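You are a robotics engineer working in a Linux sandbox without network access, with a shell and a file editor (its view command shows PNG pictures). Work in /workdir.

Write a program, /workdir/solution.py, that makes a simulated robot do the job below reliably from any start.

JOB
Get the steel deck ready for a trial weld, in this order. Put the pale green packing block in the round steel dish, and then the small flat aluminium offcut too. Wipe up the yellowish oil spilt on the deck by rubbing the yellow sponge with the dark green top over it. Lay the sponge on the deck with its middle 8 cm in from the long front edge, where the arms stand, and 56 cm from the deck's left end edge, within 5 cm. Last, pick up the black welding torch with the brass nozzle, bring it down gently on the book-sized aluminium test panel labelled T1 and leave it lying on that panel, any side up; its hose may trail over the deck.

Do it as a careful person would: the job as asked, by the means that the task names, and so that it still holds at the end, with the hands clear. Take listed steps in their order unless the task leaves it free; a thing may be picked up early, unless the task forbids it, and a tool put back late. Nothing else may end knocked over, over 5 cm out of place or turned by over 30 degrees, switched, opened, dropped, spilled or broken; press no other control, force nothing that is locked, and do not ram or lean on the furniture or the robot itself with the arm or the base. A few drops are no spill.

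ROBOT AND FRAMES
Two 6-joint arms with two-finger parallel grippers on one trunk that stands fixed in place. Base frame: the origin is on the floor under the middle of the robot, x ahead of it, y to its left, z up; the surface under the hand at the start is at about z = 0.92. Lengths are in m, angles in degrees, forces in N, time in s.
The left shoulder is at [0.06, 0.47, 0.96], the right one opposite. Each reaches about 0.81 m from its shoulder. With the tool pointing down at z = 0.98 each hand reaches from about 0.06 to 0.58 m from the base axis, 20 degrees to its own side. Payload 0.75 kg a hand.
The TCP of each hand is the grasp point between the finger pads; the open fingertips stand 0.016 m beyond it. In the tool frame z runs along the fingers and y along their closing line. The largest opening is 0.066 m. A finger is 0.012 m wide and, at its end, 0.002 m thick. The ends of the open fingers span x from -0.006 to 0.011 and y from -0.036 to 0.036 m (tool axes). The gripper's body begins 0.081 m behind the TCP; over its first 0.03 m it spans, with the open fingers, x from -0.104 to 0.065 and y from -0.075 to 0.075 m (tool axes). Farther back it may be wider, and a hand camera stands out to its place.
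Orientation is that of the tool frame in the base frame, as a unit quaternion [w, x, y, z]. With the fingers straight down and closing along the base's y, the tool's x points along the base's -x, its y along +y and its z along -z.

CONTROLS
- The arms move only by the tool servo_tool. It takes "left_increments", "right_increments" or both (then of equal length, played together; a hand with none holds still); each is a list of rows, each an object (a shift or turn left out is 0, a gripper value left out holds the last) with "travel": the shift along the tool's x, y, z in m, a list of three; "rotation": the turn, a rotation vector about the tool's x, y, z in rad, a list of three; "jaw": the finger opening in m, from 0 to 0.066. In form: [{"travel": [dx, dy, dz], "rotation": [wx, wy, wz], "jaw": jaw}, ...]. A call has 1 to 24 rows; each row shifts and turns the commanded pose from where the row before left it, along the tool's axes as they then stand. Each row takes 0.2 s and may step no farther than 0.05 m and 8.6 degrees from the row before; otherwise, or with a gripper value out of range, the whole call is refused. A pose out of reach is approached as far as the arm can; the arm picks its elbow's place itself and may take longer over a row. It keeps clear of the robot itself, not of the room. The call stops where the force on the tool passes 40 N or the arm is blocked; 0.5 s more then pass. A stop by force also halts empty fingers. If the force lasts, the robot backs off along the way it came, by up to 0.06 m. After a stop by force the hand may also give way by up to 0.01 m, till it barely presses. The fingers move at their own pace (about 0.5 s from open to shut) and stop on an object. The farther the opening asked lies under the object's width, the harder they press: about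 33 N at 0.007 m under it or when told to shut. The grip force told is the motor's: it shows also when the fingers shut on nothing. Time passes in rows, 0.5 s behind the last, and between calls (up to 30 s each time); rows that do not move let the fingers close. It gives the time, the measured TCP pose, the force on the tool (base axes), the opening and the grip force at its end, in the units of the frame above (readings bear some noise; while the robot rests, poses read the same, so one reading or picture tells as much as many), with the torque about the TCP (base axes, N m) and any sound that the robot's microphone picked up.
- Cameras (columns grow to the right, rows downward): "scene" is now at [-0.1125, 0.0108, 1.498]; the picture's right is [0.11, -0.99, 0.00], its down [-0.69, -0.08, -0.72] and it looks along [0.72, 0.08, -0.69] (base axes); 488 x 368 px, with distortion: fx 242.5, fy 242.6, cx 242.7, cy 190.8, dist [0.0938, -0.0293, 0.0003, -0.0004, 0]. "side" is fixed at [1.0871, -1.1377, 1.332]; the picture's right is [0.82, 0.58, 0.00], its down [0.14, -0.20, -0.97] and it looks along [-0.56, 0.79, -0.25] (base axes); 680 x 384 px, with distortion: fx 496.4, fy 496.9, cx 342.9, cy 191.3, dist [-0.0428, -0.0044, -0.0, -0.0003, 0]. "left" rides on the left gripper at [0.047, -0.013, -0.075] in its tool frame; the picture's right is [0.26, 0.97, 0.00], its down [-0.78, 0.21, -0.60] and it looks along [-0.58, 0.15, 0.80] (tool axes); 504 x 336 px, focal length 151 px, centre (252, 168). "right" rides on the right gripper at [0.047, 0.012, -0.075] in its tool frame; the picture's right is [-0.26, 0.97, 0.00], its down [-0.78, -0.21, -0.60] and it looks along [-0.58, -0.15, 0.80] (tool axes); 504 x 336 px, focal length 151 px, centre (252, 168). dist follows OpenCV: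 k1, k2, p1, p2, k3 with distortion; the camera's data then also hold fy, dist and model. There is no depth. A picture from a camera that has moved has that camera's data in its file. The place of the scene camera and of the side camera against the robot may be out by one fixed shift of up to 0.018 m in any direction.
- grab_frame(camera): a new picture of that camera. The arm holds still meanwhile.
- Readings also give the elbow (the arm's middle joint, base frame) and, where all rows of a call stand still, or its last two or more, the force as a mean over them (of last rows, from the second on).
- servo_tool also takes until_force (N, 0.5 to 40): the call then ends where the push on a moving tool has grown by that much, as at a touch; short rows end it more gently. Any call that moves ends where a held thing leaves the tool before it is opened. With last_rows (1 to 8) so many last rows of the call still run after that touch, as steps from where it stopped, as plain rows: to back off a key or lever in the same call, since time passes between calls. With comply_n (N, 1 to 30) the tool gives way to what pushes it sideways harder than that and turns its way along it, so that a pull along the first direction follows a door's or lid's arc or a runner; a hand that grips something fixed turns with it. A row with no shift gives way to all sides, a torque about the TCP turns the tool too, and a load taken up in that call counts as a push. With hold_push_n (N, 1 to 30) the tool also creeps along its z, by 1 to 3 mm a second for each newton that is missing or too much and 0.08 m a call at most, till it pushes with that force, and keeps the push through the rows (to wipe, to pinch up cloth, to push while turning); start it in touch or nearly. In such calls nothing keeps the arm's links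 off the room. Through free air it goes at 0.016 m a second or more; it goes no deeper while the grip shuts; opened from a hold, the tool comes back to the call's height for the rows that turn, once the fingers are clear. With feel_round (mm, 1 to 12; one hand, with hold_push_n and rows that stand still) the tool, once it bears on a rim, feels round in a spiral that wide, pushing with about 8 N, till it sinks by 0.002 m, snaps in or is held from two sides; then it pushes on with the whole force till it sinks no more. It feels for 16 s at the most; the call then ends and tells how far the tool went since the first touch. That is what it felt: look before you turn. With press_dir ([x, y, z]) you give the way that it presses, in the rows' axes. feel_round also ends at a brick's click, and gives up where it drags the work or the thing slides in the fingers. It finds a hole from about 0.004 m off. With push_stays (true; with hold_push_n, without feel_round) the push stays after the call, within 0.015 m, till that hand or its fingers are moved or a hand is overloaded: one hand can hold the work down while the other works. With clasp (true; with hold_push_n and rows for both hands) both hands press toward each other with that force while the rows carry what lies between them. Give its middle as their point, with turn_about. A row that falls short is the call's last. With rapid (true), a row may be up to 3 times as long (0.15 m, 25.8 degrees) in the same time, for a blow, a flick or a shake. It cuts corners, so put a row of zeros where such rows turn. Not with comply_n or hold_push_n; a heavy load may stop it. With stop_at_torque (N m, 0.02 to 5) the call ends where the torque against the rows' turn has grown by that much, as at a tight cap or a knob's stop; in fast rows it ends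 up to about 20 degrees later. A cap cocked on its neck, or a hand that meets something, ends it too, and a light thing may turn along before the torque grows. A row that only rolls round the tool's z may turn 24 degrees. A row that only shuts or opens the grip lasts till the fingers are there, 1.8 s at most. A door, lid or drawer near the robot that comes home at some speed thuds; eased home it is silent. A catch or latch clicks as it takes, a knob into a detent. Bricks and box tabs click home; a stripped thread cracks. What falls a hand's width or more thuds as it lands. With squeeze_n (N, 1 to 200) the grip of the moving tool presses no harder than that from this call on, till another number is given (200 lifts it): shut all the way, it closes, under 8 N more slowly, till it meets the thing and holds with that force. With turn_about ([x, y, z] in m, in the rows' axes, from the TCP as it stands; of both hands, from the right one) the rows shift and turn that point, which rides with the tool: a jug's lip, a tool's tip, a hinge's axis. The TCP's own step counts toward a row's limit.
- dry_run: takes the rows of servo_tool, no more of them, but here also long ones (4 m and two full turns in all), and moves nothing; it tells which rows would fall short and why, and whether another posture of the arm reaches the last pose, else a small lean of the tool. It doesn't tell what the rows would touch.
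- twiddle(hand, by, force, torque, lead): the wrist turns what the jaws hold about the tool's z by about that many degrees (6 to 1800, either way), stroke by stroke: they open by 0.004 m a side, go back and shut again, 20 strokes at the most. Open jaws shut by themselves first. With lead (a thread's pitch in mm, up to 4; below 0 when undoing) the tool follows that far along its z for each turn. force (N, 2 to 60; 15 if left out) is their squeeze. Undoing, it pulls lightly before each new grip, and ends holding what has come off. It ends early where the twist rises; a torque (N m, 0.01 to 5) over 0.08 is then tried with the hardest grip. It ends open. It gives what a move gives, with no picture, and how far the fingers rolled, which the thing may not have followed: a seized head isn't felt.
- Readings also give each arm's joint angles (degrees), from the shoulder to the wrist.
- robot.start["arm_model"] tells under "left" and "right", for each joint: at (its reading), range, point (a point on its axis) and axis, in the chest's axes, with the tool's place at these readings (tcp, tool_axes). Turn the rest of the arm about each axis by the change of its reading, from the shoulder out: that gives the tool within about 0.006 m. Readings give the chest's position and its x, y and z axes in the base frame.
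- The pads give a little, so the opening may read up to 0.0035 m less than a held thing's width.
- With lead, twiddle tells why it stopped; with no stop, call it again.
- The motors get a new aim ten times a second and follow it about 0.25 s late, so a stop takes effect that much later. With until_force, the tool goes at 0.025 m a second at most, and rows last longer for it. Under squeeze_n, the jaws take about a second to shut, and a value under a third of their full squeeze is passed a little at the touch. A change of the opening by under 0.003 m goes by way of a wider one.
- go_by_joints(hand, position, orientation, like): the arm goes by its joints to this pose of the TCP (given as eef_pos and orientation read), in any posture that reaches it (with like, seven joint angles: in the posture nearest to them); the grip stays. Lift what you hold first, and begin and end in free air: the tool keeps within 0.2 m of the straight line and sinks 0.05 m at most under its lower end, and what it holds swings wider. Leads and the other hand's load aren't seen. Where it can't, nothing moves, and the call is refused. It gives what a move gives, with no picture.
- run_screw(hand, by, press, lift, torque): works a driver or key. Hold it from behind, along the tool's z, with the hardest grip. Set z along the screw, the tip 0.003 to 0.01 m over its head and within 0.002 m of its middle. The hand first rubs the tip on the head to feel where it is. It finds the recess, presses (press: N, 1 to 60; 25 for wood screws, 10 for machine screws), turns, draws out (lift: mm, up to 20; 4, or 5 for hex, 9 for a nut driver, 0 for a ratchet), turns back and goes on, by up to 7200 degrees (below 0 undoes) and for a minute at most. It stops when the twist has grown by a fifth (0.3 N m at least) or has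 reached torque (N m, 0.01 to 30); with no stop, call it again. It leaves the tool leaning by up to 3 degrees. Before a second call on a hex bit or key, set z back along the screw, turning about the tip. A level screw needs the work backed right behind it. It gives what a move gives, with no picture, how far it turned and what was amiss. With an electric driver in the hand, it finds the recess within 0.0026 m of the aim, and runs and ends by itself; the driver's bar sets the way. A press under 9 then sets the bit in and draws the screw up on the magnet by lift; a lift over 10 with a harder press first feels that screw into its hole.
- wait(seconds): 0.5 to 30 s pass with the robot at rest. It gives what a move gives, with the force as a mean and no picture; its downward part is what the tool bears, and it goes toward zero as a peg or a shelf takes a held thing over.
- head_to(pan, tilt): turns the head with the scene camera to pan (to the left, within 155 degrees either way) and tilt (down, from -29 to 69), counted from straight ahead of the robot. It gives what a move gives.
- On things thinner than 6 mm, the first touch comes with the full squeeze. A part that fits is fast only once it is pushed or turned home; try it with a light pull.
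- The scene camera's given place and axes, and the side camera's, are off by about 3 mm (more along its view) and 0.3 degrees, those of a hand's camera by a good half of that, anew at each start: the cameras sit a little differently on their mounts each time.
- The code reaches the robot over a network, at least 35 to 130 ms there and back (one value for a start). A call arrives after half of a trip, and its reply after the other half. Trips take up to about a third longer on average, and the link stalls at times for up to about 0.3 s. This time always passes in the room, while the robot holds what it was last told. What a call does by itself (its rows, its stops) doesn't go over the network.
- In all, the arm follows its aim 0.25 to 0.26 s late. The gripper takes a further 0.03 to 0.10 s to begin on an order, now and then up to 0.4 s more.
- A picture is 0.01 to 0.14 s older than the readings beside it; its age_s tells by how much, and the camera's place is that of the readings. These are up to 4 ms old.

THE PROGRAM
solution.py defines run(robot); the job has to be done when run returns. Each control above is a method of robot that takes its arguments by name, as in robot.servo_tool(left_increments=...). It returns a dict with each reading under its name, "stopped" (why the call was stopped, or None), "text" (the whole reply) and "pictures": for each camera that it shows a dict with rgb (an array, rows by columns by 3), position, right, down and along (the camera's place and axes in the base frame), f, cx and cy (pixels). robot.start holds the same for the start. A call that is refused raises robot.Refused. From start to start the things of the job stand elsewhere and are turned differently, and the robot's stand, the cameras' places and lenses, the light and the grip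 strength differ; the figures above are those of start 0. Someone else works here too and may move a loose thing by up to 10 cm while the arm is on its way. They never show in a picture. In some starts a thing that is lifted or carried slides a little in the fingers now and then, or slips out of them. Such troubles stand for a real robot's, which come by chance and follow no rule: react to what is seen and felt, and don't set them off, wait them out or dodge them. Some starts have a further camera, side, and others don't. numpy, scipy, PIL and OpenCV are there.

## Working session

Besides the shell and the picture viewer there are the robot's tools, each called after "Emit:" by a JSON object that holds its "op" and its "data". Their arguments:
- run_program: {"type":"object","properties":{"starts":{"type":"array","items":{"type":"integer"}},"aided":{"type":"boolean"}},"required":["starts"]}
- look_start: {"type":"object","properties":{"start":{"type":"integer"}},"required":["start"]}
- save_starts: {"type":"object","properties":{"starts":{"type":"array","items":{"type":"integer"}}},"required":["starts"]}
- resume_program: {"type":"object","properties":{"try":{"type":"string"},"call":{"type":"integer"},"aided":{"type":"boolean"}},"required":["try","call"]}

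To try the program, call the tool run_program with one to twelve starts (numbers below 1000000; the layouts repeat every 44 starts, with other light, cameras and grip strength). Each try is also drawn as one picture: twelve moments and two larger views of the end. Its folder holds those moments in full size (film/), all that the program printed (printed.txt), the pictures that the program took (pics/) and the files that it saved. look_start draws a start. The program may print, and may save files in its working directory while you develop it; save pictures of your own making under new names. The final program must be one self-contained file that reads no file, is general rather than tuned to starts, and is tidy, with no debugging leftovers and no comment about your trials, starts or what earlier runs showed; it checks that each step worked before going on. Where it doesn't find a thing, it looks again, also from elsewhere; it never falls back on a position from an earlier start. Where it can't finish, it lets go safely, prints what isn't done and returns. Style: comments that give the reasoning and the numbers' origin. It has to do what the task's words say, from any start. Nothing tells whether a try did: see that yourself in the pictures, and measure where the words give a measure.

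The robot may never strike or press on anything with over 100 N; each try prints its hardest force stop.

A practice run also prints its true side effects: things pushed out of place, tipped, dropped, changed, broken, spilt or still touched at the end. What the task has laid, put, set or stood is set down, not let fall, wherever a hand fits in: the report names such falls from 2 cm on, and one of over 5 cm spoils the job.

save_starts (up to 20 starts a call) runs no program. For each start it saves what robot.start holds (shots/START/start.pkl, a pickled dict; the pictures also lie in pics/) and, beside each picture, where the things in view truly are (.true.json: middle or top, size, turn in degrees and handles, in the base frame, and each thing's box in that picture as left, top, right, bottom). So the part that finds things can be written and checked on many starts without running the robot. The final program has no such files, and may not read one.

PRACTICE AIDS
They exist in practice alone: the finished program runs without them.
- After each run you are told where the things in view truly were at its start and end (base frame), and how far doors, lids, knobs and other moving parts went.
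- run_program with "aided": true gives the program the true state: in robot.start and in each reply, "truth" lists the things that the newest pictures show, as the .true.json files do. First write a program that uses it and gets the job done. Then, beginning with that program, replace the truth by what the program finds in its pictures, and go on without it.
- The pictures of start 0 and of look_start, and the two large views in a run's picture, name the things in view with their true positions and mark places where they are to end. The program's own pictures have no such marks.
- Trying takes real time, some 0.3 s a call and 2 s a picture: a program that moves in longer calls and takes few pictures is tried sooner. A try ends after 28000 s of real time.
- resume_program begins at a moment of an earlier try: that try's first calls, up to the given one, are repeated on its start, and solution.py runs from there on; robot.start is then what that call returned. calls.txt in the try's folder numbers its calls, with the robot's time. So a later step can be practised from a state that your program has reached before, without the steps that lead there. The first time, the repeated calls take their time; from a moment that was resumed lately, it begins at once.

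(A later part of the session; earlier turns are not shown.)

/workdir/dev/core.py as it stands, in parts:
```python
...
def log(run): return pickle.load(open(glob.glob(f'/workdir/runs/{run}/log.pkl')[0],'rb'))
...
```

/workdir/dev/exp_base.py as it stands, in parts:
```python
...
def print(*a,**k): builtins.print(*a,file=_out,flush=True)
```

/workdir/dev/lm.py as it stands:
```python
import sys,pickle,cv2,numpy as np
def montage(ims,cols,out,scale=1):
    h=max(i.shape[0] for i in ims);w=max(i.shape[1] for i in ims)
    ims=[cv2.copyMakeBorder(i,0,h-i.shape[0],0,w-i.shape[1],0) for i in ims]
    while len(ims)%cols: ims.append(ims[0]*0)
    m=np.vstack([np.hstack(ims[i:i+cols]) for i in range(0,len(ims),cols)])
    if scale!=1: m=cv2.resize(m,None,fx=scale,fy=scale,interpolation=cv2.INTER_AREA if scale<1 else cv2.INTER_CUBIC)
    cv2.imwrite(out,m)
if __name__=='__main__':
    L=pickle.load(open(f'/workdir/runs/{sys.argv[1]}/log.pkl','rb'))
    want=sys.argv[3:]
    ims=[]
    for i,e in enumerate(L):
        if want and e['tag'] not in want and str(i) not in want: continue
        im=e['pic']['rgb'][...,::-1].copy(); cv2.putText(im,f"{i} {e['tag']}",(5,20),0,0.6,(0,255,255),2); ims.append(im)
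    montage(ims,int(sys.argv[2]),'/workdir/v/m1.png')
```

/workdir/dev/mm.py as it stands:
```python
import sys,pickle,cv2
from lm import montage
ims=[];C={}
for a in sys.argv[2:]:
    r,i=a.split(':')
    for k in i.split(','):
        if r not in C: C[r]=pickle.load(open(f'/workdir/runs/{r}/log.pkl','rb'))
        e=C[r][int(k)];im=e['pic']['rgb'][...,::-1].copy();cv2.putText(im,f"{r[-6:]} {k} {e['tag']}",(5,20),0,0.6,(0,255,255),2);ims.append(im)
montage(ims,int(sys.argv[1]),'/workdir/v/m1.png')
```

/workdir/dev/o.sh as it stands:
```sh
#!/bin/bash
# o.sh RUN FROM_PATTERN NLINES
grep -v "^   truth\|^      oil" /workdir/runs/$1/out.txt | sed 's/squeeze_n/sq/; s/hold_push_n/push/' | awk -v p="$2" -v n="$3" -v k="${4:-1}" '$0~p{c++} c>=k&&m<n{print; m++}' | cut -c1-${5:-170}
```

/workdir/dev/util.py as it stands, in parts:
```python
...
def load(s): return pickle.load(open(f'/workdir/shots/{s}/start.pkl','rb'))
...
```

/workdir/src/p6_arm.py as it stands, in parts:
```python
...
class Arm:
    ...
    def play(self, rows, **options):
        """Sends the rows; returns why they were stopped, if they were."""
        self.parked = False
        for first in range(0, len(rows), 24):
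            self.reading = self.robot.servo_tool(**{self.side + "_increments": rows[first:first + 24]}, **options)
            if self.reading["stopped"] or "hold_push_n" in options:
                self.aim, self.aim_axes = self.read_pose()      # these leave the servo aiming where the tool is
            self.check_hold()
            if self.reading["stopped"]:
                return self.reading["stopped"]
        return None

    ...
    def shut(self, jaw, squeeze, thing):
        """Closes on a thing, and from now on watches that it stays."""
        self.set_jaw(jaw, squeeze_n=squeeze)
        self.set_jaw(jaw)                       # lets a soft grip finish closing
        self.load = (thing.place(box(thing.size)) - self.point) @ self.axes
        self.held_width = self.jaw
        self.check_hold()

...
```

```bash
cd /workdir && grep -n "known\|^<!\|^> take\|^< take\|^> stage\|^> set_down\|^> wipe\|nudge\|^   truth" runs/017_start98/out.txt | python3 -c "
import sys,re
for l in sys.stdin:
    if 'truth' in l: print('   T',re.findall(r'(steel parts dish|sponge|packing block)(\[[^\]]*\])',l))
    else: print(re.sub(r'(torch|nozzle|panel)P\([^)]*\)','',l.rstrip())[:200])
" | head -70
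```

```text
9:   known  dishP(0.307,0.136,0.920,0) blockP(0.377,-0.354,0.942,61 w40) spongeP(0.523,0.072,0.920,59 w60)   corner P(0.219,0.502,0.920,0) bias [0. 0. 0.] oil (563, '[ 0.435 -0.059  0.92 ]')
   T [('packing block', '[0.369, -0.35, 0.95]'), ('steel parts dish', '[0.309, 0.139, 0.941]'), ('sponge', '[0.517, 0.07, 0.936]')]
11:> take block .
35:< take G(block right p0 r0 o0)
36:> stage G(block right p0 r0 o0) (0.072,0.04,0.016) .
41:> set_down G(block right p0 r0 o0) P(0.270,-0.020,0.920,90 w40)
61:   known  dishP(0.304,0.142,0.920,0) spongeP(0.518,0.078,0.920,59 w60)   blockP(0.269,-0.019,0.920,95 w40) corner P(0.213,0.505,0.920,0) bias [-0.005  0.005  0.   ] oil (563, '[ 0.435 -0.059  0.92 
   T [('packing block', '[0.27, -0.025, 0.928]'), ('steel parts dish', '[0.309, 0.139, 0.941]'), ('sponge', '[0.517, 0.07, 0.936]')]
63:> take block .
81:<! close_in the block has moved
82:<! take the block has moved
83:<! put_in_dish the block has moved
95:   known  dishP(0.307,0.139,0.920,0) spongeP(0.522,0.074,0.920,58 w60)   blockP(0.259,0.031,0.920,94 w40) corner P(0.219,0.502,0.920,0) bias [-0.001  0.002  0.   ] oil (563, '[ 0.435 -0.059  0.92 ]
   T [('packing block', '[0.257, 0.028, 0.928]'), ('steel parts dish', '[0.309, 0.139, 0.941]'), ('sponge', '[0.517, 0.07, 0.936]')]
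97:> take block .
127:< take G(block left p0 r0 o0)
136:> set_down G(block left p0 r0 o0) P(0.300,0.131,0.934,-60 w40)
162:   known  dishP(0.310,0.136,0.920,0) spongeP(0.527,0.073,0.920,59 w60)   blockP(0.300,0.130,0.934,121 w40) corner P(0.222,0.502,0.920,0) bias [0.004 0.001 0.   ] oil (563, '[ 0.435 -0.059  0.92 ]'
   T [('packing block', '[0.298, 0.13, 0.942]'), ('steel parts dish', '[0.309, 0.139, 0.941]'), ('sponge', '[0.517, 0.07, 0.936]')]
172:> take offcut .
195:< take G(offcut right p0 r0 o0)
196:> stage G(offcut right p0 r0 o0) (0.06,0.024,0.006) .
202:> set_down G(offcut right p0 r0 o0) P(0.270,-0.020,0.920,90 w24)
222:   known  dishP(0.310,0.136,0.920,0) spongeP(0.527,0.073,0.920,59 w60)   blockP(0.300,0.130,0.934,122 w40) offcutP(0.269,-0.021,0.920,90 w24) corner P(0.222,0.502,0.920,0) bias [0.004 0.001 0.   ]
   T [('packing block', '[0.298, 0.13, 0.942]'), ('steel parts dish', '[0.309, 0.139, 0.941]'), ('sponge', '[0.517, 0.07, 0.936]')]
224:> take offcut .
252:< take G(offcut left p10 r0 o0)
266:> set_down G(offcut left p10 r0 o0) P(0.347,0.161,0.934,-60 w24)
291:> wipe_and_lay
297:   known  dishP(0.316,0.142,0.920,0) spongeP(0.528,0.076,0.920,59 w60)   blockP(0.306,0.137,0.934,118 w40) offcutP(0.350,0.162,0.934,-60 w24) corner P(0.225,0.505,0.920,0) bias [0.005 0.003 0.   ]
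   T [('packing block', '[0.302, 0.134, 0.942]'), ('steel parts dish', '[0.313, 0.142, 0.941]'), ('sponge', '[0.517, 0.07, 0.936]')]
299:> take sponge .
344:< take G(sponge right p55 r0 o0)
345:> wipe G(sponge right p55 r0 o0) (0.09,0.06,0.032)
483:> stage G(sponge right p55 r0 o0) (0.09,0.06,0.032) . .
486:> set_down G(sponge right p55 r0 o0) P(0.360,-0.110,0.920,45 w60)
513:> wipe_and_lay
519:   known  dishP(0.271,0.184,0.920,0)   blockP(0.275,0.169,0.934,109 w40) offcutP(0.350,0.162,0.934,-60 w24) spongeP(0.356,0.022,0.920,47 w60) corner P(0.222,0.502,0.920,0) bias [0.004 0.002 0.   ]
   T [('packing block', '[0.275, 0.167, 0.942]'), ('steel parts dish', '[0.269, 0.183, 0.941]'), ('sponge', '[0.347, 0.019, 0.936]')]
521:> take sponge .
568:< take G(sponge right p35 r0 o0)
569:> wipe G(sponge right p35 r0 o0) (0.09,0.06,0.032)
574:<! carry the right hand lost its grip
575:<! wipe the right hand lost its grip
576:<! wipe_and_lay the right hand lost its grip
582:> wipe_and_lay
587:   known  dishP(0.271,0.181,0.920,0)   blockP(0.275,0.168,0.934,109 w40) offcutP(0.350,0.162,0.934,-60 w24) spongeP(0.445,-0.051,0.920,55 w60) corner P(0.222,0.502,0.920,0) bias [0.004 0.001 0.   
   T [('packing block', '[0.275, 0.167, 0.942]'), ('steel parts dish', '[0.269, 0.183, 0.941]'), ('sponge', '[0.435, -0.052, 0.936]')]
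589:> take sponge .
633:< take G(sponge right p35 r0 o0)
634:> wipe G(sponge right p35 r0 o0) (0.09,0.06,0.032)
676:> set_down G(sponge right p35 r0 o0) P(0.307,-0.057,0.920,60 w60)
697:> wipe_and_lay
703:   known  dishP(0.271,0.181,0.920,0)   blockP(0.275,0.167,0.934,109 w40) offcutP(0.350,0.162,0.934,-60 w24) spongeP(0.316,-0.051,0.920,52 w60) corner P(0.222,0.502,0.920,0) bias [ 0.003 -0.     0.
   T [('packing block', '[0.275, 0.167, 0.942]'), ('steel parts dish', '[0.269, 0.183, 0.941]'), ('sponge', '[0.308, -0.051, 0.936]')]
709:   known  dishP(0.271,0.181,0.920,0)   blockP(0.275,0.167,0.934,109 w40) offcutP(0.350,0.162,0.934,-60 w24) spongeP(0.316,-0.051,0.920,52 w60) corner P(0.222,0.502,0.920,0) bias [ 0.003 -0.     0.
   T [('packing block', '[0.275, 0.167, 0.942]'), ('steel parts dish', '[0.269, 0.183, 0.941]'), ('sponge', '[0.308, -0.051, 0.936]')]
712:> take nozzle .
734:< take G(nozzle right p15 r0 o12)
758:   known  dishP(0.268,0.181,0.920,0)  blockP(0.270,0.168,0.934,110 w40) offcutP(0.350,0.162,0.934,-60 w24) spongeP(0.311,-0.050,0.920,52 w60)  corner P(0.219,0.502,0.920,0) bias [-0.001  0.001  0.
   T [('packing block', '[0.275, 0.167, 0.942]'), ('steel parts dish', '[0.269, 0.183, 0.941]'), ('sponge', '[0.308, -0.051, 0.936]')]
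760:> take torch .
786:< take G(torch right p15 r10 o21)
797:> set_down G(torch right p17 r10 o21) P(0.363,-0.501,0.942,-111 w36)
816:   known  dishP(0.262,0.184,0.920,0) blockP(0.266,0.169,0.934,109 w40) offcutP(0.350,0.162,0.934,-60 w24) spongeP(0.307,-0.049,0.920,52 w60)   corner P(0.213,0.505,0.920,0) bias [-0.005  0.002  0.
   T [('packing block', '[0.275, 0.167, 0.942]'), ('steel parts dish', '[0.269, 0.183, 0.941]'), ('sponge', '[0.308, -0.051, 0.936]')]
```

```bash
cd /workdir && sed -n '344,512p' runs/017_start98/out.txt | grep -v "^   truth" | sed 's/squeeze_n/sq/; s/hold_push_n/push/' | cut -c1-150 | awk 'NR<48 || /carry|oil|PIC|stage|set_down/'; grep -n "PIC" runs/017_start98/out.txt | sed -n '20,45p'
```

```text
< take G(sponge right p55 r0 o0)
> wipe G(sponge right p55 r0 o0) (0.09,0.06,0.032)
> carry G(sponge right p55 r0 o0) P(0.437,-0.058,0.920,48 w60)
  #200 262.6 r3  [0.5086, 0.0661, 0.9667] d[1, 1, -19] t[-0.9, 0.7] F[18, 19, -4] e58 w=0.0366 g=6.9 
  #201 263.7 r2  [0.5055, 0.0625, 0.9797] d[1, 1, -18] t[-0.9, 0.7] F[18, 19, -3] e58 w=0.0366 g=7.0 
  #202 266.3 r10  [0.4386, -0.0557, 0.9785] d[1, 3, -9] t[-0.6, 0.7] F[12, 11, -2] e102 w=0.0366 g=7.1 
  #203 267.5 r3  [0.437, -0.0578, 0.9723] d[0, 1, 7] t[0.6, -0.4] F[3, 3, 3] e104 w=0.0366 g=6.7 
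  #204 268.3 r1  [0.4377, -0.0576, 0.9657] d[0, 1, 12] t[0.9, -0.8] F[2, 0, 5] e105 w=0.0366 g=7.3 
  #205 269.1 r1  [0.4378, -0.0568, 0.9601] d[1, 2, 12] t[1.0, -0.9] F[2, 0, 5] e105 w=0.0366 g=6.8 
  #206 269.9 r1  [0.4384, -0.0563, 0.9575] d[1, 2, 13] t[1.0, -0.9] F[3, 0, 5] e105 w=0.0366 g=7.1 
  #207 270.8 r1  [0.4389, -0.0562, 0.9557] d[2, 2, 15] t[1.2, -1.1] F[3, -2, 6] e105 w=0.0366 g=7.4 
  #208 271.6 r1  [0.4394, -0.0558, 0.9536] d[2, 3, 17] t[1.3, -1.2] F[1, -2, 5] e106 w=0.0366 g=8.2 
  #209 272.4 r1  [0.4397, -0.0553, 0.9516] d[2, 3, 19] t[1.4, -1.4] F[0, -3, 6] e106 w=0.037 g=8.5 
  #210 273.4 r1  [0.4398, -0.0548, 0.9502] d[3, 4, 22] t[1.6, -1.4] F[0, -3, 6] e106 w=0.037 g=8.5 
  #211 274.8 r1  [0.4406, -0.0552, 0.9482] d[3, 3, 24] t[1.9, -1.8] F[-2, 0, 6] e106 w=0.037 g=9.5 
  #212 275.9 r1  [0.4406, -0.0549, 0.9469] d[3, 3, 27] t[1.9, -1.7] F[-2, -2, 6] e106 w=0.037 g=9.4 
  #213 276.7 r1  [0.4409, -0.0541, 0.9453] d[4, 4, 29] t[2.1, -1.9] F[-5, -1, 8] e106 w=0.037 g=10.1 
  #214 277.6 r1  [0.4415, -0.0533, 0.9441] d[4, 5, 32] t[2.4, -2.1] F[-4, 0, 10] e106 w=0.037 g=11.0 
  #215 278.5 r1  [0.4416, -0.0524, 0.9432] d[4, 6, 35] t[2.8, -2.2] F[-6, 0, 12] e106 w=0.0373 g=10.6 
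  #216 279.3 r1  [0.4417, -0.0528, 0.9428] d[4, 6, 30] t[2.8, -2.3] F[-2, 1, 9] e106 w=0.0373 g=11.1 
  #217 280.9 r5 {'push': 3} [0.4105, -0.031, 0.9453] d[8, -4, 3] t[0.4, -0.9] F[2, -5, 2] e105 w=0.037 g=9.3 
  #218 282.3 r8 {'push': 3} [0.4162, -0.0349, 0.9461] d[-55, 55, 1] t[1.5, -1.1] F[0, 8, 4] e106 w=0.037 g=9.9 
  #219 283.2 r7 {'push': 3} [0.4164, -0.0352, 0.9461] d[-66, 43, 0] t[1.6, -1.1] F[-2, 7, 4] e106 w=0.037 g=9.6 
  #220 284.6 r2 {'push': 3} [0.4198, -0.0243, 0.9465] d[6, -9, 0] t[-0.2, -0.2] F[-5, -11, 8] e102 w=0.037 g=9.0 
  #221 285.8 r3 {'push': 3} [0.3973, -0.035, 0.9447] d[5, 3, -2] t[-0.2, -0.0] F[6, 12, 3] e108 w=0.037 g=8.9 
  #222 287.0 r8 {'push': 3} [0.4027, -0.0428, 0.9435] d[-58, 58, -1] t[1.1, -0.2] F[0, 15, 6] e109 w=0.037 g=10.1 
  #223 287.8 r8 {'push': 3} [0.4028, -0.043, 0.9434] d[-79, 35, 0] t[1.0, -0.2] F[0, 15, 5] e109 w=0.037 g=10.3 
  #224 289.0 r3 {'push': 3} [0.4188, -0.0272, 0.9436] d[5, -12, 0] t[-0.1, -0.1] F[-9, -13, 9] e103 w=0.037 g=9.6 
  #225 290.0 r2 {'push': 3} [0.4135, -0.0273, 0.9433] d[11, 0, 0] t[-0.3, -0.3] F[8, 7, 4] e104 w=0.037 g=9.3 
  #226 291.2 r8 {'push': 3} [0.416, -0.0333, 0.9421] d[-56, 57, -1] t[0.7, -0.3] F[4, 16, 11] e105 w=0.037 g=10.1 
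  #227 292.1 r7 {'push': 3} [0.4162, -0.0336, 0.942] d[-45, 68, 0] t[0.6, -0.3] F[3, 15, 11] e105 w=0.037 g=10.8 
  #228 293.3 r3 {'push': 3} [0.403, -0.045, 0.9428] d[11, -7, 1] t[-0.5, 0.2] F[7, 13, 4] e108 w=0.037 g=9.8 
  #229 294.5 r4 {'push': 3} [0.4072, -0.0466, 0.9431] d[-30, 12, 0] t[0.2, -0.1] F[-6, 3, 12] e109 w=0.037 g=9.9 
> carry G(sponge right p55 r0 o0) P(0.439,-0.237,0.920,48 w60)
  #230 295.3 r6  [0.4075, -0.0469, 0.943] d[0, 0, -58] t[0.1, 0.1] F[-5, 1, 10] e109 w=0.037 g=10.4 
  #231 297.1 r6  [0.4109, -0.0546, 0.9626] d[4, -8, -97] t[-3.9, 2.7] F[1, 1, -10] e105 w=0.0363 g=6.5 
  #232 298.3 r4  [0.4121, -0.0537, 0.9829] d[5, -7, -116] t[-3.9, 2.7] F[0, 2, -10] e102 w=0.036 g=7.0 
  #233 299.3 r2  [0.4127, -0.0527, 1.0024] d[6, -6, -115] t[-4.0, 2.7] F[0, 1, -10] e100 w=0.036 g=7.1 
  #234 300.5 r15  [0.4136, -0.0678, 0.9973] d[-26, 170, -12] t[-3.7, 1.8] F[10, 14, -1] e104 w=0.036 g=7.2 
  #235 PIC 25 scene wipe:sponge
      oil []
> carry G(sponge right p55 r0 o0) P(0.437,-0.058,0.920,48 w60)
  #236 304.0 r13  [0.4174, 0.105, 0.9812] d[-20, 163, -6] t[-2.8, 0.6] F[-10, -19, -2] e63 w=0.036 g=7.2 
  #237 305.2 r3  [0.4177, 0.1065, 0.9642] d[-20, 165, -1] t[-2.3, 0.4] F[2, 2, 6] e64 w=0.036 g=6.8 
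  #238 306.0 r1  [0.4185, 0.1069, 0.9636] d[-19, 165, 2] t[-1.9, 0.1] F[4, 7, 9] e65 w=0.036 g=6.7 
  #239 306.8 r1  [0.42, 0.1062, 0.9621] d[-17, 165, 5] t[-1.7, -0.1] F[3, 2, 8] e65 w=0.036 g=6.5 
  #240 307.6 r1  [0.4211, 0.106, 0.9613] d[-16, 164, 8] t[-1.5, -0.4] F[5, 4, 10] e66 w=0.0356 g=6.3 
> carry G(sponge right p55 r0 o0) P(0.439,-0.237,0.920,48 w60)
  #266 PIC 26 scene wipe:sponge
      oil []
> carry G(sponge right p55 r0 o0) P(0.437,-0.058,0.920,48 w60)
> carry G(sponge right p55 r0 o0) P(0.439,-0.237,0.920,48 w60)
  #295 PIC 27 scene wipe:sponge
      oil []
> carry G(sponge right p55 r0 o0) P(0.437,-0.058,0.920,48 w60)
> carry G(sponge right p55 r0 o0) P(0.439,-0.237,0.920,48 w60)
  #324 PIC 28 scene wipe:sponge
      oil []
> stage G(sponge right p55 r0 o0) (0.09,0.06,0.032) . .
> carry G(sponge right p55 r0 o0) P(0.360,-0.110,0.920,45 w60)
> set_down G(sponge right p55 r0 o0) P(0.360,-0.110,0.920,45 w60)
281:  #167 PIC 19 left put_in:offcut
296:  #172 PIC 20 scene survey:corner
303:  #175 PIC 21 right sight:sponge
313:  #180 PIC 22 right sight:sponge
321:  #184 PIC 23 right sight:sponge
329:  #188 PIC 24 right sight:sponge
383:  #235 PIC 25 scene wipe:sponge
417:  #266 PIC 26 scene wipe:sponge
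449:  #295 PIC 27 scene wipe:sponge
481:  #324 PIC 28 scene wipe:sponge
518:  #355 PIC 29 scene survey:corner
525:  #358 PIC 30 right sight:sponge
534:  #362 PIC 31 right sight:sponge
543:  #367 PIC 32 right sight:sponge
552:  #372 PIC 33 right sight:sponge
586:  #395 PIC 34 scene survey:corner
593:  #398 PIC 35 right sight:sponge
603:  #403 PIC 36 right sight:sponge
612:  #408 PIC 37 right sight:sponge
621:  #413 PIC 38 right sight:sponge
668:  #453 PIC 39 scene wipe:sponge
702:  #481 PIC 40 scene survey:corner
708:  #483 PIC 41 scene survey:panel
716:  #486 PIC 42 right sight:nozzle
723:  #490 PIC 43 right sight:nozzle
757:  #520 PIC 44 scene survey:panel
```

```bash
cd /workdir/dev && python3 mm.py 2 017_start104:0,3 017_start96:0 017_start88:0; for r in 88 90 91 96 98 104 105 111 115 118 130 131; do echo $r $(grep -o "corner P([^)]*)" ../runs/017_start$r/out.txt | cut -d, -f2 | tr '\n' ' '); done
```

```text
88 0.204 0.481 0.246 0.246 0.602 0.602 0.602 0.246 0.246
90 0.461 0.472 0.457 0.455 0.454 0.458 0.458 0.460 0.458
91 0.458 0.458 0.455 0.457 0.454 0.458 0.458 0.458 0.455 0.458 0.458 0.458 0.458 0.458 0.458 0.461 0.461 0.461
96 0.590 0.596 0.593 0.593 0.587 0.653 0.650 0.590 0.593 0.587
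98 0.502 0.505 0.502 0.502 0.502 0.505 0.502 0.502 0.502 0.502 0.502 0.505
104 0.496 0.325 0.352 0.493 0.493 0.493 0.325 0.352 0.352 0.352 0.352 0.355 0.355 0.355 0.358 0.496 0.496 0.496 0.328 0.358
105 0.460 0.458 0.455 0.454 0.454 0.454 0.454 0.454 0.454 0.454 0.454 0.454 0.454 0.454
111 0.500 0.500 0.503 0.503 0.497 0.494 0.494 0.494 0.497 0.497
115 0.453 0.462 0.462 0.462 0.462 0.462 0.462
118 0.462 0.462 0.462 0.462 0.462 0.462 0.462 0.462 0.462 0.462
130 0.611 0.611 0.605 0.605 0.606 0.605 0.605 0.605 0.603 0.605 0.606
131 0.509 0.509 0.509 0.506 0.506 0.506 0.506 0.506 0.505 0.506
```

View /workdir/v/m1.png

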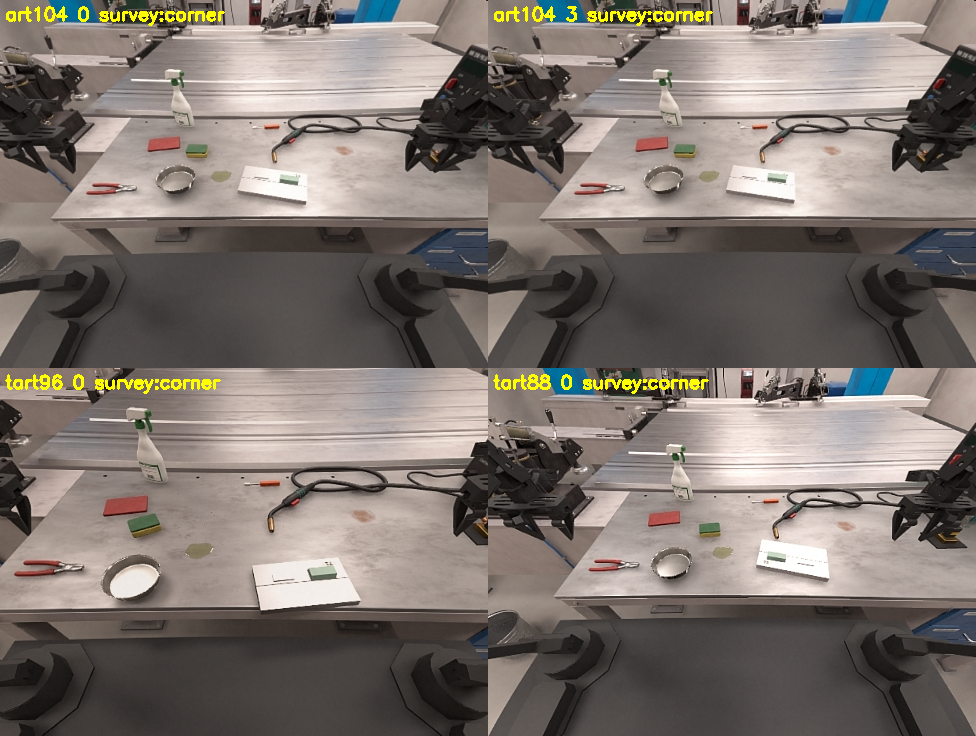

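```bash
cd /workdir && ls runs/017_start98; sed -n '216,220p;233,237p' runs/017_start98/calls.txt | cut -c1-900; cd dev; python3 - <<'E'
from core import *
L=log('017_start98')
for i in (24,25,26): print(L[i]['r']['text']); print()
d=load(0)
print(json.dumps(d['arm_model'],default=str)[:3000])
E
```

```text
calls.txt
film
film.png
log.pkl
out.txt
pics
printed.txt
solution.py
216 279.3 s servo_tool
217 280.9 s servo_tool
218 282.3 s servo_tool
219 283.2 s servo_tool
220 284.6 s servo_tool
233 299.3 s servo_tool
234 300.5 s servo_tool
235 300.6 s grab_frame
236 304.0 s servo_tool
237 305.2 s servo_tool
clock: 250.0
left_eef_pos: [0.2721, 0.47, 1.1455]
left_orientation: [-0.01, 0.0, 1.0, 0.002]
left_contact_force: [3.4, -0.4, 0.8]
left_torque: [-0.06, 0.02, -0.01]
left_gripper_width: 0.066
left_grasp_force: 0.1
left_joint angles: [0.2, -24.6, 0.0, 97.6, -0.2, 108.3, 0.1]
left_elbow: [-0.011, 0.4701, 1.2579]
right_eef_pos: [0.5011, 0.0515, 0.9662]
right_orientation: [0.379, -0.406, 0.798, 0.234]
right_contact_force: [-11.9, -13.5, -1.3]
right_torque: [0.25, -0.15, -0.07]
right_gripper_width: 0.0657
right_grasp_force: 0.1
right_joint angles: [47.1, 38.8, 0.0, 64.7, 21.3, 25.8, -21.6]
right_elbow: [0.2199, -0.2979, 1.1559]
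right joints allow a turn about the tool's z of: [190.0, -150.0]
chest position: [-0.0, 0.0001, 0.9598]
chest axes: [[1.0, 0.0, 0.0], [0.0, 1.0, 0.0], [0.0, 0.0, 1.0]]
head pan, tilt: [0.0, 48.1]

clock: 300.5
left_eef_pos: [0.2717, 0.47, 1.1465]
left_orientation: [-0.009, 0.0, 1.0, 0.002]
left_contact_force: [-0.5, -0.3, -0.4]
left_torque: [-0.01, 0.0, 0.01]
left_gripper_width: 0.066
left_grasp_force: 0.0
left_joint angles: [0.2, -24.6, 0.0, 97.4, -0.2, 108.4, 0.1]
left_elbow: [-0.0111, 0.47, 1.258]
right_eef_pos: [0.4136, -0.0678, 0.9973]
right_orientation: [0.379, -0.345, 0.84, 0.178]
right_contact_force: [10.1, 14.3, -0.9]
right_torque: [-0.23, 0.28, -0.08]
right_gripper_width: 0.036
right_grasp_force: 7.2
right_joint angles: [49.1, 9.5, 0.0, 103.9, 175.6, -17.2, -171.9]
right_elbow: [0.131, -0.3881, 1.246]
right hand out of reach, approached as far as the arm can: row 2 (row 2: joint 4 at its end (1 is at the shoulder); short by 0.006 m and 0.0 degrees)
right joints allow a turn about the tool's z of: [340.0, 0.0]
chest position: [-0.0, 0.0001, 0.9598]
chest axes: [[1.0, 0.0, 0.0], [0.0, 1.0, 0.0], [0.0, 0.0, 1.0]]
head pan, tilt: [0.0, 48.1]

clock: 334.4
left_eef_pos: [0.2717, 0.47, 1.1464]
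left_orientation: [-0.01, 0.0, 1.0, 0.002]
left_contact_force: [-0.5, 0.5, -0.7]
left_torque: [-0.03, 0.0, -0.02]
left_gripper_width: 0.066
left_grasp_force: 0.1
left_joint angles: [0.2, -24.5, 0.0, 97.4, -0.2, 108.4, 0.1]
left_elbow: [-0.01, 0.47, 1.258]
right_eef_pos: [0.4105, -0.0603, 1.0041]
right_orientation: [0.386, -0.354, 0.833, 0.18]
right_contact_force: [11.8, 12.7, -0.5]
right_torque: [-0.26, 0.3, -0.08]
right_gripper_width: 0.036
right_grasp_force: 7.8
right_joint angles: [50.1, 9.5, 0.0, 102.9, 174.6, -17.4, -171.5]
right_elbow: [0.1301, -0.3869, 1.2461]
right hand out of reach, approached as far as the arm can: row 1 (row 1: joint 4 at its end (1 is at the shoulder); short by 0.011 m and 0.0 degrees)
right joints allow a turn about the tool's z of: [340.0, 0.0]
chest position: [-0.0, 0.0001, 0.9598]
chest axes: [[1.0, 0.0, 0.0], [0.0, 1.0, 0.0], [0.0, 0.0, 1.0]]
head pan, tilt: [0.0, 48.1]

{"left": {"at": [60.61, 21.84, 0.0, 49.01, 0.12, 109.93, 60.53], "range": [[-175.0, 175.0], [-104.0, 70.0], [0.0, 0.0], [2.0, 178.0], [-175.0, 175.0], [-105.0, 126.0], [-175.0, 175.0]], "point": [[0.06, 0.47, -0.0481], [0.06, 0.47, 0.0], [0.06, 0.47, 0.0], [0.1419, 0.3246, 0.2563], [0.2346, 0.16, 0.3219], [0.281, 0.0776, 0.3547], [0.2801, 0.0788, 0.25]], "axis": [[0.0, 0.0, -1.0], [0.8713, 0.4907, 0.0], [0.0, 0.0, 0.0], [0.8713, 0.4907, 0.0], [-0.4636, 0.8231, -0.328], [0.8717, 0.4901, -0.002], [0.0084, -0.0109, 0.9999]], "slides": [false, false, false, false, false, false, false], "tcp": [0.2794, 0.0798, 0.155], "tool_axes": [[-1.0, 0.0013, 0.0077], [0.0014, 0.9999, 0.0109], [-0.0076, 0.0109, -0.9999]]}, "right": {"at": [59.65, 8.25, 0.0, 68.88, -0.03, 103.53, 59.51], "range": [[-175.0, 175.0], [-104.0, 70.0], [0.0, 0.0], [2.0, 178.0], [-175.0, 175.0], [-105.0, 126.0],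 [-175.0, 175.0]], "point": [[0.06, -0.47, -0.0481], [0.06, -0.47, 0.0], [0.06, -0.47, 0.0], [0.1115, -0.382, 0.2883], [0.2101, -0.2137, 0.3329], [0.2593, -0.1296, 0.3552], [0.2588, -0.1307, 0.2504]], "axis": [[0.0, 0.0, 1.0], [-0.8629, 0.5053, 0.0], [0.0, 0.0, 0.0], [-0.8629, 0.5053, 0.0], [0.4926, 0.8413, 0.2228], [-0.8629, 0.5054, -0.0006], [-0.0053, -0.0103, -0.9999]], "slides": [false, false, false, false, false, false, false], "tcp": [0.2583, -0.1317, 0.1554], "tool_axes": [[-1.0, -0.0015, 0.0045], [-0.0016, 0.9999, -0.0103], [-0.0045, -0.0103, -0.9999]]}}
```

```bash
cd /workdir && dev/o.sh 017_start130 '> lay_torch' 200 1 190 | grep -v "find_block\|^  #.* r1  " | sed 's/dishP[^ ]*//;s/blockP[^ ]* w40)//;s/offcutP[^ ]* w24)//;s/spongeP[^ ]* w60)//' | cut -c1-150 | head -130; grep "^   truth" runs/017_start130/out.txt | grep -o "aluminium test panel\[[^]]*\][-0-9.]*"
```

```text
> lay_torch
> survey panel torch nozzle
  #258 PIC 26 scene survey:panel
   known panelP(0.342,-0.267,0.920,-72 w150)  torchP(0.699,-0.313,0.920,-45 w36) nozzleP(0.544,-0.206,0.920,-5 w22)  offcutP(0.385,
> draw_torch_near
> take nozzle .
  #259 338.7 r10  [0.5205, -0.2133, 1.0441] d[-1, -3, -6] t[-0.1, 1.1] F[-16, -12, -7] e62 w=0.0661 g=0.0 
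  #260 339.9 r3  [0.53, -0.2059, 1.0073] d[0, -1, -1] t[0.0, 0.6] F[3, 0, 6] e65 w=0.0661 g=0.0 
> sight right nozzle
  #261 PIC 27 right sight:nozzle
< sight P(0.537,-0.201,0.920,2 w22)
> close_in right G(nozzle right p20 r0 o12) 6.202
  #262 341.1 r2  [0.5312, -0.1999, 0.982] d[0, 1, -3] t[-0.1, 0.4] F[3, 2, 6] e70 w=0.0661 g=0.1 
> sight right nozzle
  #263 PIC 28 right sight:nozzle
< sight P(0.536,-0.204,0.920,1 w22)
  #264 342.4 r3  [0.5438, -0.2037, 0.9606] d[-4, 0, -6] t[-0.5, 1.0] F[-16, -9, -2] e69 w=0.0502 g=0.0 
  #273 350.2 r1 {'sq': 200} [0.5494, -0.2012, 0.9367] d[-2, 2, -1] t[0.0, 0.2] F[2, 2, 9] e71 w=0.0201 g=23.0 
< take G(nozzle right p20 r0 o12)
  #275 353.2 r7  [0.5492, -0.2023, 0.9735] d[-2, 1, -19] t[-0.9, 2.0] F[-12, -8, -8] e63 w=0.0201 g=23.1 
  #276 354.4 r3  [0.5471, -0.2031, 0.9837] d[-3, 1, -26] t[-1.3, 2.7] F[-9, -5, -10] e61 w=0.0201 g=23.2 
  #277 357.6 r13  [0.4529, -0.2257, 0.9863] d[3, -1, -24] t[-1.7, 2.8] F[19, 12, -1] e90 w=0.0201 g=22.8 
  #289 367.3 r1 {'sq': 200} [0.451, -0.2242, 0.9366] d[1, 0, 0] t[0.2, -0.1] F[2, 2, 9] e99 w=0.0452 g=0.4 
  #290 368.3 r1 {'sq': 200} [0.4514, -0.2261, 0.9366] d[2, -2, 0] t[-0.1, -0.1] F[5, 4, 14] e99 w=0.0494 g=0.0 
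  #291 369.9 r5  [0.4498, -0.2274, 0.9603] d[0, -3, -23] t[-1.6, 2.4] F[1, 1, -9] e94 w=0.0505 g=0.0 
  #292 371.0 r3  [0.4497, -0.2262, 0.9837] d[0, -2, -23] t[-1.6, 2.5] F[0, 1, -9] e91 w=0.0505 g=0.1 
  #293 372.2 r3  [0.4419, -0.2255, 1.0128] d[1, -2, -23] t[-1.6, 2.4] F[2, 0, -9] e88 w=0.0505 g=0.0 
< lay_torch False
> lay_torch
> survey panel torch nozzle
  #294 373.2 r2  [0.4418, -0.225, 1.0341] d[1, -1, -23] t[-1.5, 2.4] F[2, 2, -8] e85 w=0.0505 g=0.0 
  #295 375.4 r8  [0.2746, -0.468, 1.1419] d[5, 2, -8] t[-0.0, 1.6] F[2, 1, -7] e98 w=0.0661 g=0.1 
  #296 376.2 r0 {'position': [0.27, -0.47, 1.15]} [0.2739, -0.4698, 1.1423] d[4, 0, -8] t[-0.0, 1.6] F[4, 1, -5] e98 w=0.0661 g=0.0 
  #298 PIC 29 scene survey:panel
   known panelP(0.339,-0.261,0.920,-72 w150)  torchP(0.611,-0.316,0.920,-39 w36)   spongeP(0.309,
> take torch .
  #299 383.1 r10  [0.5916, -0.3388, 1.0414] d[-5, -2, -9] t[-0.2, 1.4] F[-18, -5, -6] e66 w=0.0661 g=0.1 
  #300 384.1 r2  [0.5959, -0.337, 1.0153] d[0, 0, -1] t[-0.0, 0.4] F[2, 0, 6] e71 w=0.0661 g=0.1 
> sight right torch
  #301 PIC 30 right sight:torch
      find_torch 0.83 P(0.613,-0.312,0.920,-39 w36)
      find_torch 0.74 P(0.598,-0.306,0.942,-39 w36)
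< sight P(0.613,-0.312,0.920,-39 w36)
> close_in right G(torch right p15 r20 o21) 5.603
  #302 385.3 r2  [0.6046, -0.3321, 0.9866] d[-4, -2, -7] t[-0.2, 1.2] F[-16, -5, -2] e71 w=0.0661 g=0.0 
> sight right torch
  #304 PIC 31 right sight:torch
      find_torch 0.80 P(0.616,-0.312,0.920,-39 w36)
      find_torch 0.63 P(0.597,-0.306,0.942,-39 w36)
< sight P(0.616,-0.312,0.920,-39 w36)
  #305 387.6 r3  [0.6294, -0.325, 0.9684] d[-3, 1, -8] t[-0.3, 0.9] F[-22, -5, -4] e64 w=0.0661 g=0.0 
  #314 395.2 r1 {'sq': 200} [0.6337, -0.3277, 0.9453] d[-1, -1, -4] t[-0.2, 0.6] F[-3, 1, 5] e67 w=0.0365 g=23.4 
< take G(torch right p15 r20 o21)
> lift_torch right -0.69
  #316 397.7 r6  [0.6273, -0.3284, 0.9682] d[-2, -1, -35] t[-0.9, 3.7] F[-9, -3, -14] e61 w=0.0365 g=23.0 
  #317 399.1 r4  [0.6192, -0.3313, 0.985] d[1, -1, -49] t[-1.2, 4.9] F[5, 1, -15] e60 w=0.0365 g=22.9 
  #318 400.1 r2  [0.6139, -0.3329, 1.0026] d[3, -1, -45] t[-1.2, 4.4] F[19, 4, -8] e60 w=0.0365 g=23.2 
  #319 PIC 32 scene lift_t:
  #320 401.8 r5  [0.5923, -0.3386, 1.0458] d[5, 0, -45] t[-1.0, 4.7] F[7, 0, -14] e60 w=0.0361 g=23.1 
  #321 PIC 33 scene lift_t:
  #322 403.1 r3  [0.5776, -0.3417, 1.0733] d[7, 1, -42] t[-0.9, 4.4] F[12, 3, -10] e60 w=0.0361 g=22.8 
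  #323 PIC 34 scene lift_t:
< lift_torch (0.454,0.105)
> carry G(torch right p1 r5 o21) P(0.408,-0.312,0.942,-40 w36) 0.105
  #324 406.1 r11  [0.432, -0.3242, 1.0569] d[8, 1, -20] t[-1.0, 2.3] F[21, 7, -2] e83 w=0.0365 g=22.8 
> carry G(torch right p1 r5 o21) P(0.408,-0.312,0.942,-40 w36) 0.105
  #325 407.1 r2  [0.4275, -0.3249, 1.0641] d[3, 1, -26] t[-1.1, 3.5] F[3, 1, -15] e82 w=0.0365 g=22.7 
> set_down G(torch right p1 r5 o21) P(0.408,-0.312,0.942,-40 w36)
  #327 410.5 r10  [0.424, -0.3264, 0.9719] d[0, -1, -6] t[-0.2, 1.1] F[7, 2, 1] e100 w=0.0353 g=22.9 
  #339 420.5 r1 {'sq': 200} [0.4244, -0.3267, 0.9404] d[0, -1, -1] t[0.1, -0.0] F[0, 0, 3] e104 w=0.0388 g=0.1 
  #340 421.3 r1 {'sq': 200} [0.4237, -0.3268, 0.9401] d[-1, -1, -2] t[-0.0, 0.3] F[-4, -1, 2] e104 w=0.0441 g=0.0 
  #341 422.9 r5  [0.4234, -0.3268, 0.9683] d[-1, -1, -18] t[-0.9, 2.7] F[1, 0, -9] e99 w=0.0441 g=0.0 
  #342 423.9 r2  [0.4243, -0.3262, 0.985] d[0, -1, -18] t[-0.8, 2.5] F[2, 1, -9] e97 w=0.0441 g=0.0 
  #343 425.0 r3  [0.4244, -0.3265, 1.0138] d[1, 0, -19] t[-0.8, 2.5] F[2, 2, -9] e92 w=0.0441 g=0.0 
< lay_torch False
> lay_torch
> survey panel torch nozzle
  #344 426.0 r2  [0.4254, -0.3264, 1.0345] d[2, 0, -18] t[-0.8, 2.5] F[1, 0, -9] e89 w=0.0441 g=0.0 
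  #345 427.8 r6  [0.2759, -0.4669, 1.1435] d[6, 3, -6] t[0.1, 1.1] F[10, 1, 5] e98 w=0.0657 g=0.1 
  #346 428.6 r0 {'position': [0.27, -0.47, 1.15]} [0.2743, -0.4687, 1.1441] d[4, 1, -6] t[0.1, 1.4] F[8, 2, 2] e98 w=0.0657 g=0.0 
  #348 PIC 35 scene survey:panel
   known panelP(0.234,-0.309,0.920,-39 w150)     torchP(0.407,-
> take torch .
  #349 435.1 r6  [0.4182, -0.3293, 1.0441] d[-4, -1, -6] t[-0.4, 0.9] F[-14, -5, -4] e86 w=0.0657 g=0.0 
  #350 436.1 r2  [0.421, -0.3283, 1.0118] d[-2, 0, 1] t[-0.1, 0.1] F[1, 0, 6] e92 w=0.0657 g=0.0 
> sight right torch
  #351 PIC 36 right sight:torch
      find_torch 0.81 P(0.404,-0.304,0.920,-42 w36)
      find_torch 0.69 P(0.399,-0.300,0.942,-42 w36)
< sight P(0.404,-0.304,0.920,-42 w36)
> close_in right G(torch right p0 r0 o21) 5.55
  #352 437.3 r2  [0.4189, -0.3202, 0.9853] d[-1, -2, -1] t[0.0, 0.1] F[2, 0, 6] e95 w=0.0657 g=0.1 
> sight right torch
  #354 PIC 37 right sight:torch
      find_torch 0.83 P(0.403,-0.307,0.920,-42 w36)
      find_torch 0.67 P(0.397,-0.298,0.942,-42 w36)
< sight P(0.403,-0.307,0.920,-42 w36)
  #355 439.5 r3  [0.4174, -0.3207, 0.9643] d[-1, 0, 0] t[0.0, 0.1] F[0, 2, 7] e99 w=0.0657 g=0.1 
  #362 445.7 r1 {'sq': 200} [0.4188, -0.3203, 0.937] d[0, 0, -1] t[0.2, -0.2] F[2, 1, 8] e102 w=0.0338 g=23.2 
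< take G(torch right p0 r0 o21)
> lift_torch right -0.732
  #364 448.5 r7  [0.4161, -0.3213, 0.9747] d[-2, -1, -25] t[-1.2, 3.3] F[2, 0, -15] e95 w=0.0338 g=23.2 
  #365 449.7 r3  [0.4175, -0.3208, 0.9989] d[-1, 0, -25] t[-1.2, 3.3] F[2, 1, -15] e91 w=0.0338 g=23.0 
  #366 PIC 38 scene lift_t:
< lift_torch (-0.157,0.035)
> carry G(torch right p13 r0 o21) P(0.281,-0.347,0.942,-42 w36) 0.035
  #367 452.2 r9  [0.2973, -0.3607, 0.996] d[1, 0, -11] t[-1.1, 2.2] F[13, 7, -2] e122 w=0.0338 g=22.8 
> carry G(torch right p13 r0 o21) P(0.281,-0.347,0.942,-42 w36) 0.035
> set_down G(torch right p13 r0 o21) P(0.281,-0.347,0.942,-42 w36)
  #369 454.2 r3  [0.2952, -0.3599, 0.9748] d[-1, 1, -3] t[-0.1, 0.9] F[2, 1, 3] e126 w=0.0338 g=22.6 
  #377 460.9 r1 {'sq': 200} [0.2966, -0.3605, 0.956] d[0, 0, 0] t[0.0, -0.2] F[4, 3, 9] e129 w=0.0399 g=2.6 
  #378 461.9 r1 {'sq': 200} [0.2962, -0.3607, 0.956] d[0, 0, 0] t[-0.1, -0.1] F[-1, 0, 7] e129 w=0.0433 g=0.0 
  #379 463.4 r5  [0.2949, -0.3616, 0.9889] d[-1, -1, -11] t[-1.0, 1.4] F[3, 1, -9] e124 w=0.0441 g=0.2 
  #380 464.4 r2  [0.2947, -0.3617, 1.0008] d[-2, -1, -11] t[-1.0, 1.4] F[2, 2, -9] e122 w=0.0441 g=0.1 
  #381 465.6 r3  [0.2913, -0.3568, 1.0314] d[-1, -1, -9] t[-1.1, 1.5] F[3, 1, -8] e117 w=0.0441 g=0.0 
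< lay_torch False
> lay_torch
> survey panel torch nozzle
  #382 467.4 r6  [0.268, -0.47, 1.1472] d[-2, 0, -3] t[-0.2, 0.1] F[-8, 1, -10] e98 w=0.0657 g=0.1 
  #383 468.2 r0 {'position': [0.27, -0.47, 1.15]} [0.2678, -0.4706, 1.1481] d[-2, -1, -2] t[-0.2, 0.1] F[-6, 1, -6] e98 w=0.0657 g=0.0 
  #385 PIC 39 scene survey:panel
   known panelP(0.234,-0.297,0.920,-39 w150)     torchP(0.287,-
< lay_torch True
> let_go
calls 385 pics 40 cpu 61.5693
aluminium test panel[0.333, -0.265, 0.931]-72.0
aluminium test panel[0.333, -0.265, 0.931]-72.0
aluminium test panel[0.333, -0.265, 0.931]-72.0
aluminium test panel[0.342, -0.261, 0.931]-71.0
aluminium test panel[0.342, -0.261, 0.931]-71.0
aluminium test panel[0.342, -0.261, 0.931]-71.0
aluminium test panel[0.342, -0.261, 0.931]-71.0
aluminium test panel[0.342, -0.261, 0.931]-71.0
aluminium test panel[0.342, -0.261, 0.931]-71.0
aluminium test panel[0.235, -0.304, 0.931]-40.0
aluminium test panel[0.236, -0.303, 0.931]-39.0
```

```bash
cd /workdir/dev && python3 mm.py 3 017_start130:29,31,32,33,34,35; cd ..; sed -n '/#324/,/#340/p' runs/017_start130/out.txt | cut -c1-130; ls runs/017_start130/film
```

```text
  #324 406.1 r11  [0.432, -0.3242, 1.0569] d[8, 1, -20] t[-1.0, 2.3] F[21, 7, -2] e83 w=0.0365 g=22.8 
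> carry G(torch right p1 r5 o21) P(0.408,-0.312,0.942,-40 w36) 0.105
  #325 407.1 r2  [0.4275, -0.3249, 1.0641] d[3, 1, -26] t[-1.1, 3.5] F[3, 1, -15] e82 w=0.0365 g=22.7 
  #326 407.9 r1  [0.4283, -0.3245, 1.0566] d[4, 1, -21] t[-1.0, 3.1] F[21, 8, 1] e83 w=0.0365 g=23.2 
> set_down G(torch right p1 r5 o21) P(0.408,-0.312,0.942,-40 w36)
  #327 410.5 r10  [0.424, -0.3264, 0.9719] d[0, -1, -6] t[-0.2, 1.1] F[7, 2, 1] e100 w=0.0353 g=22.9 
  #328 411.3 r1  [0.4239, -0.3263, 0.9686] d[0, -1, -5] t[-0.2, 0.8] F[5, 3, 2] e100 w=0.0353 g=22.9 
  #329 412.1 r1  [0.4235, -0.3265, 0.966] d[-1, -1, -4] t[-0.1, 0.8] F[4, 2, 2] e101 w=0.0353 g=22.9 
  #330 412.9 r1  [0.4237, -0.3265, 0.9633] d[-1, -1, -3] t[-0.1, 0.5] F[3, 1, 2] e101 w=0.0353 g=23.3 
  #331 413.7 r1  [0.4236, -0.3264, 0.9592] d[-1, -1, -3] t[0.0, 0.4] F[1, 2, 3] e102 w=0.0353 g=22.8 
  #332 414.5 r1  [0.4226, -0.3269, 0.9555] d[-2, -1, -2] t[-0.1, 0.5] F[2, 2, 2] e103 w=0.0353 g=22.8 
  #333 415.2 r1  [0.4228, -0.3269, 0.9523] d[-2, -1, -2] t[-0.1, 0.4] F[2, 1, 3] e103 w=0.0353 g=22.7 
  #334 416.0 r1  [0.4235, -0.3263, 0.9473] d[-1, -1, -3] t[-0.0, 0.6] F[0, 1, 3] e103 w=0.0353 g=23.3 
  #335 416.8 r1  [0.4233, -0.3266, 0.9437] d[-1, -1, -2] t[-0.0, 0.4] F[3, 2, 5] e104 w=0.0353 g=23.4 
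  #336 417.6 r1  [0.4247, -0.3262, 0.9421] d[0, -1, 0] t[0.1, 0.1] F[3, 0, 7] e104 w=0.035 g=23.0 
  #337 418.4 r1  [0.4252, -0.3264, 0.9408] d[1, -1, 3] t[0.2, -0.2] F[3, 0, 12] e104 w=0.035 g=22.6 
  #338 419.2 r1  [0.4252, -0.3265, 0.9407] d[1, -1, -1] t[0.2, -0.2] F[0, 0, 5] e104 w=0.035 g=23.5 
  #339 420.5 r1 {'squeeze_n': 200} [0.4244, -0.3267, 0.9404] d[0, -1, -1] t[0.1, -0.0] F[0, 0, 3] e104 w=0.0388 g=0.1 
  #340 421.3 r1 {'squeeze_n': 200} [0.4237, -0.3268, 0.9401] d[-1, -1, -2] t[-0.0, 0.3] F[-4, -1, 2] e104 w=0.0441 g=0.0 
00_0s.png
01_32s.png
02_60s.png
03_87s.png
04_129s.png
05_179s.png
06_237s.png
07_312s.png
08_377s.png
09_402s.png
10_430s.png
11_469s.png
```

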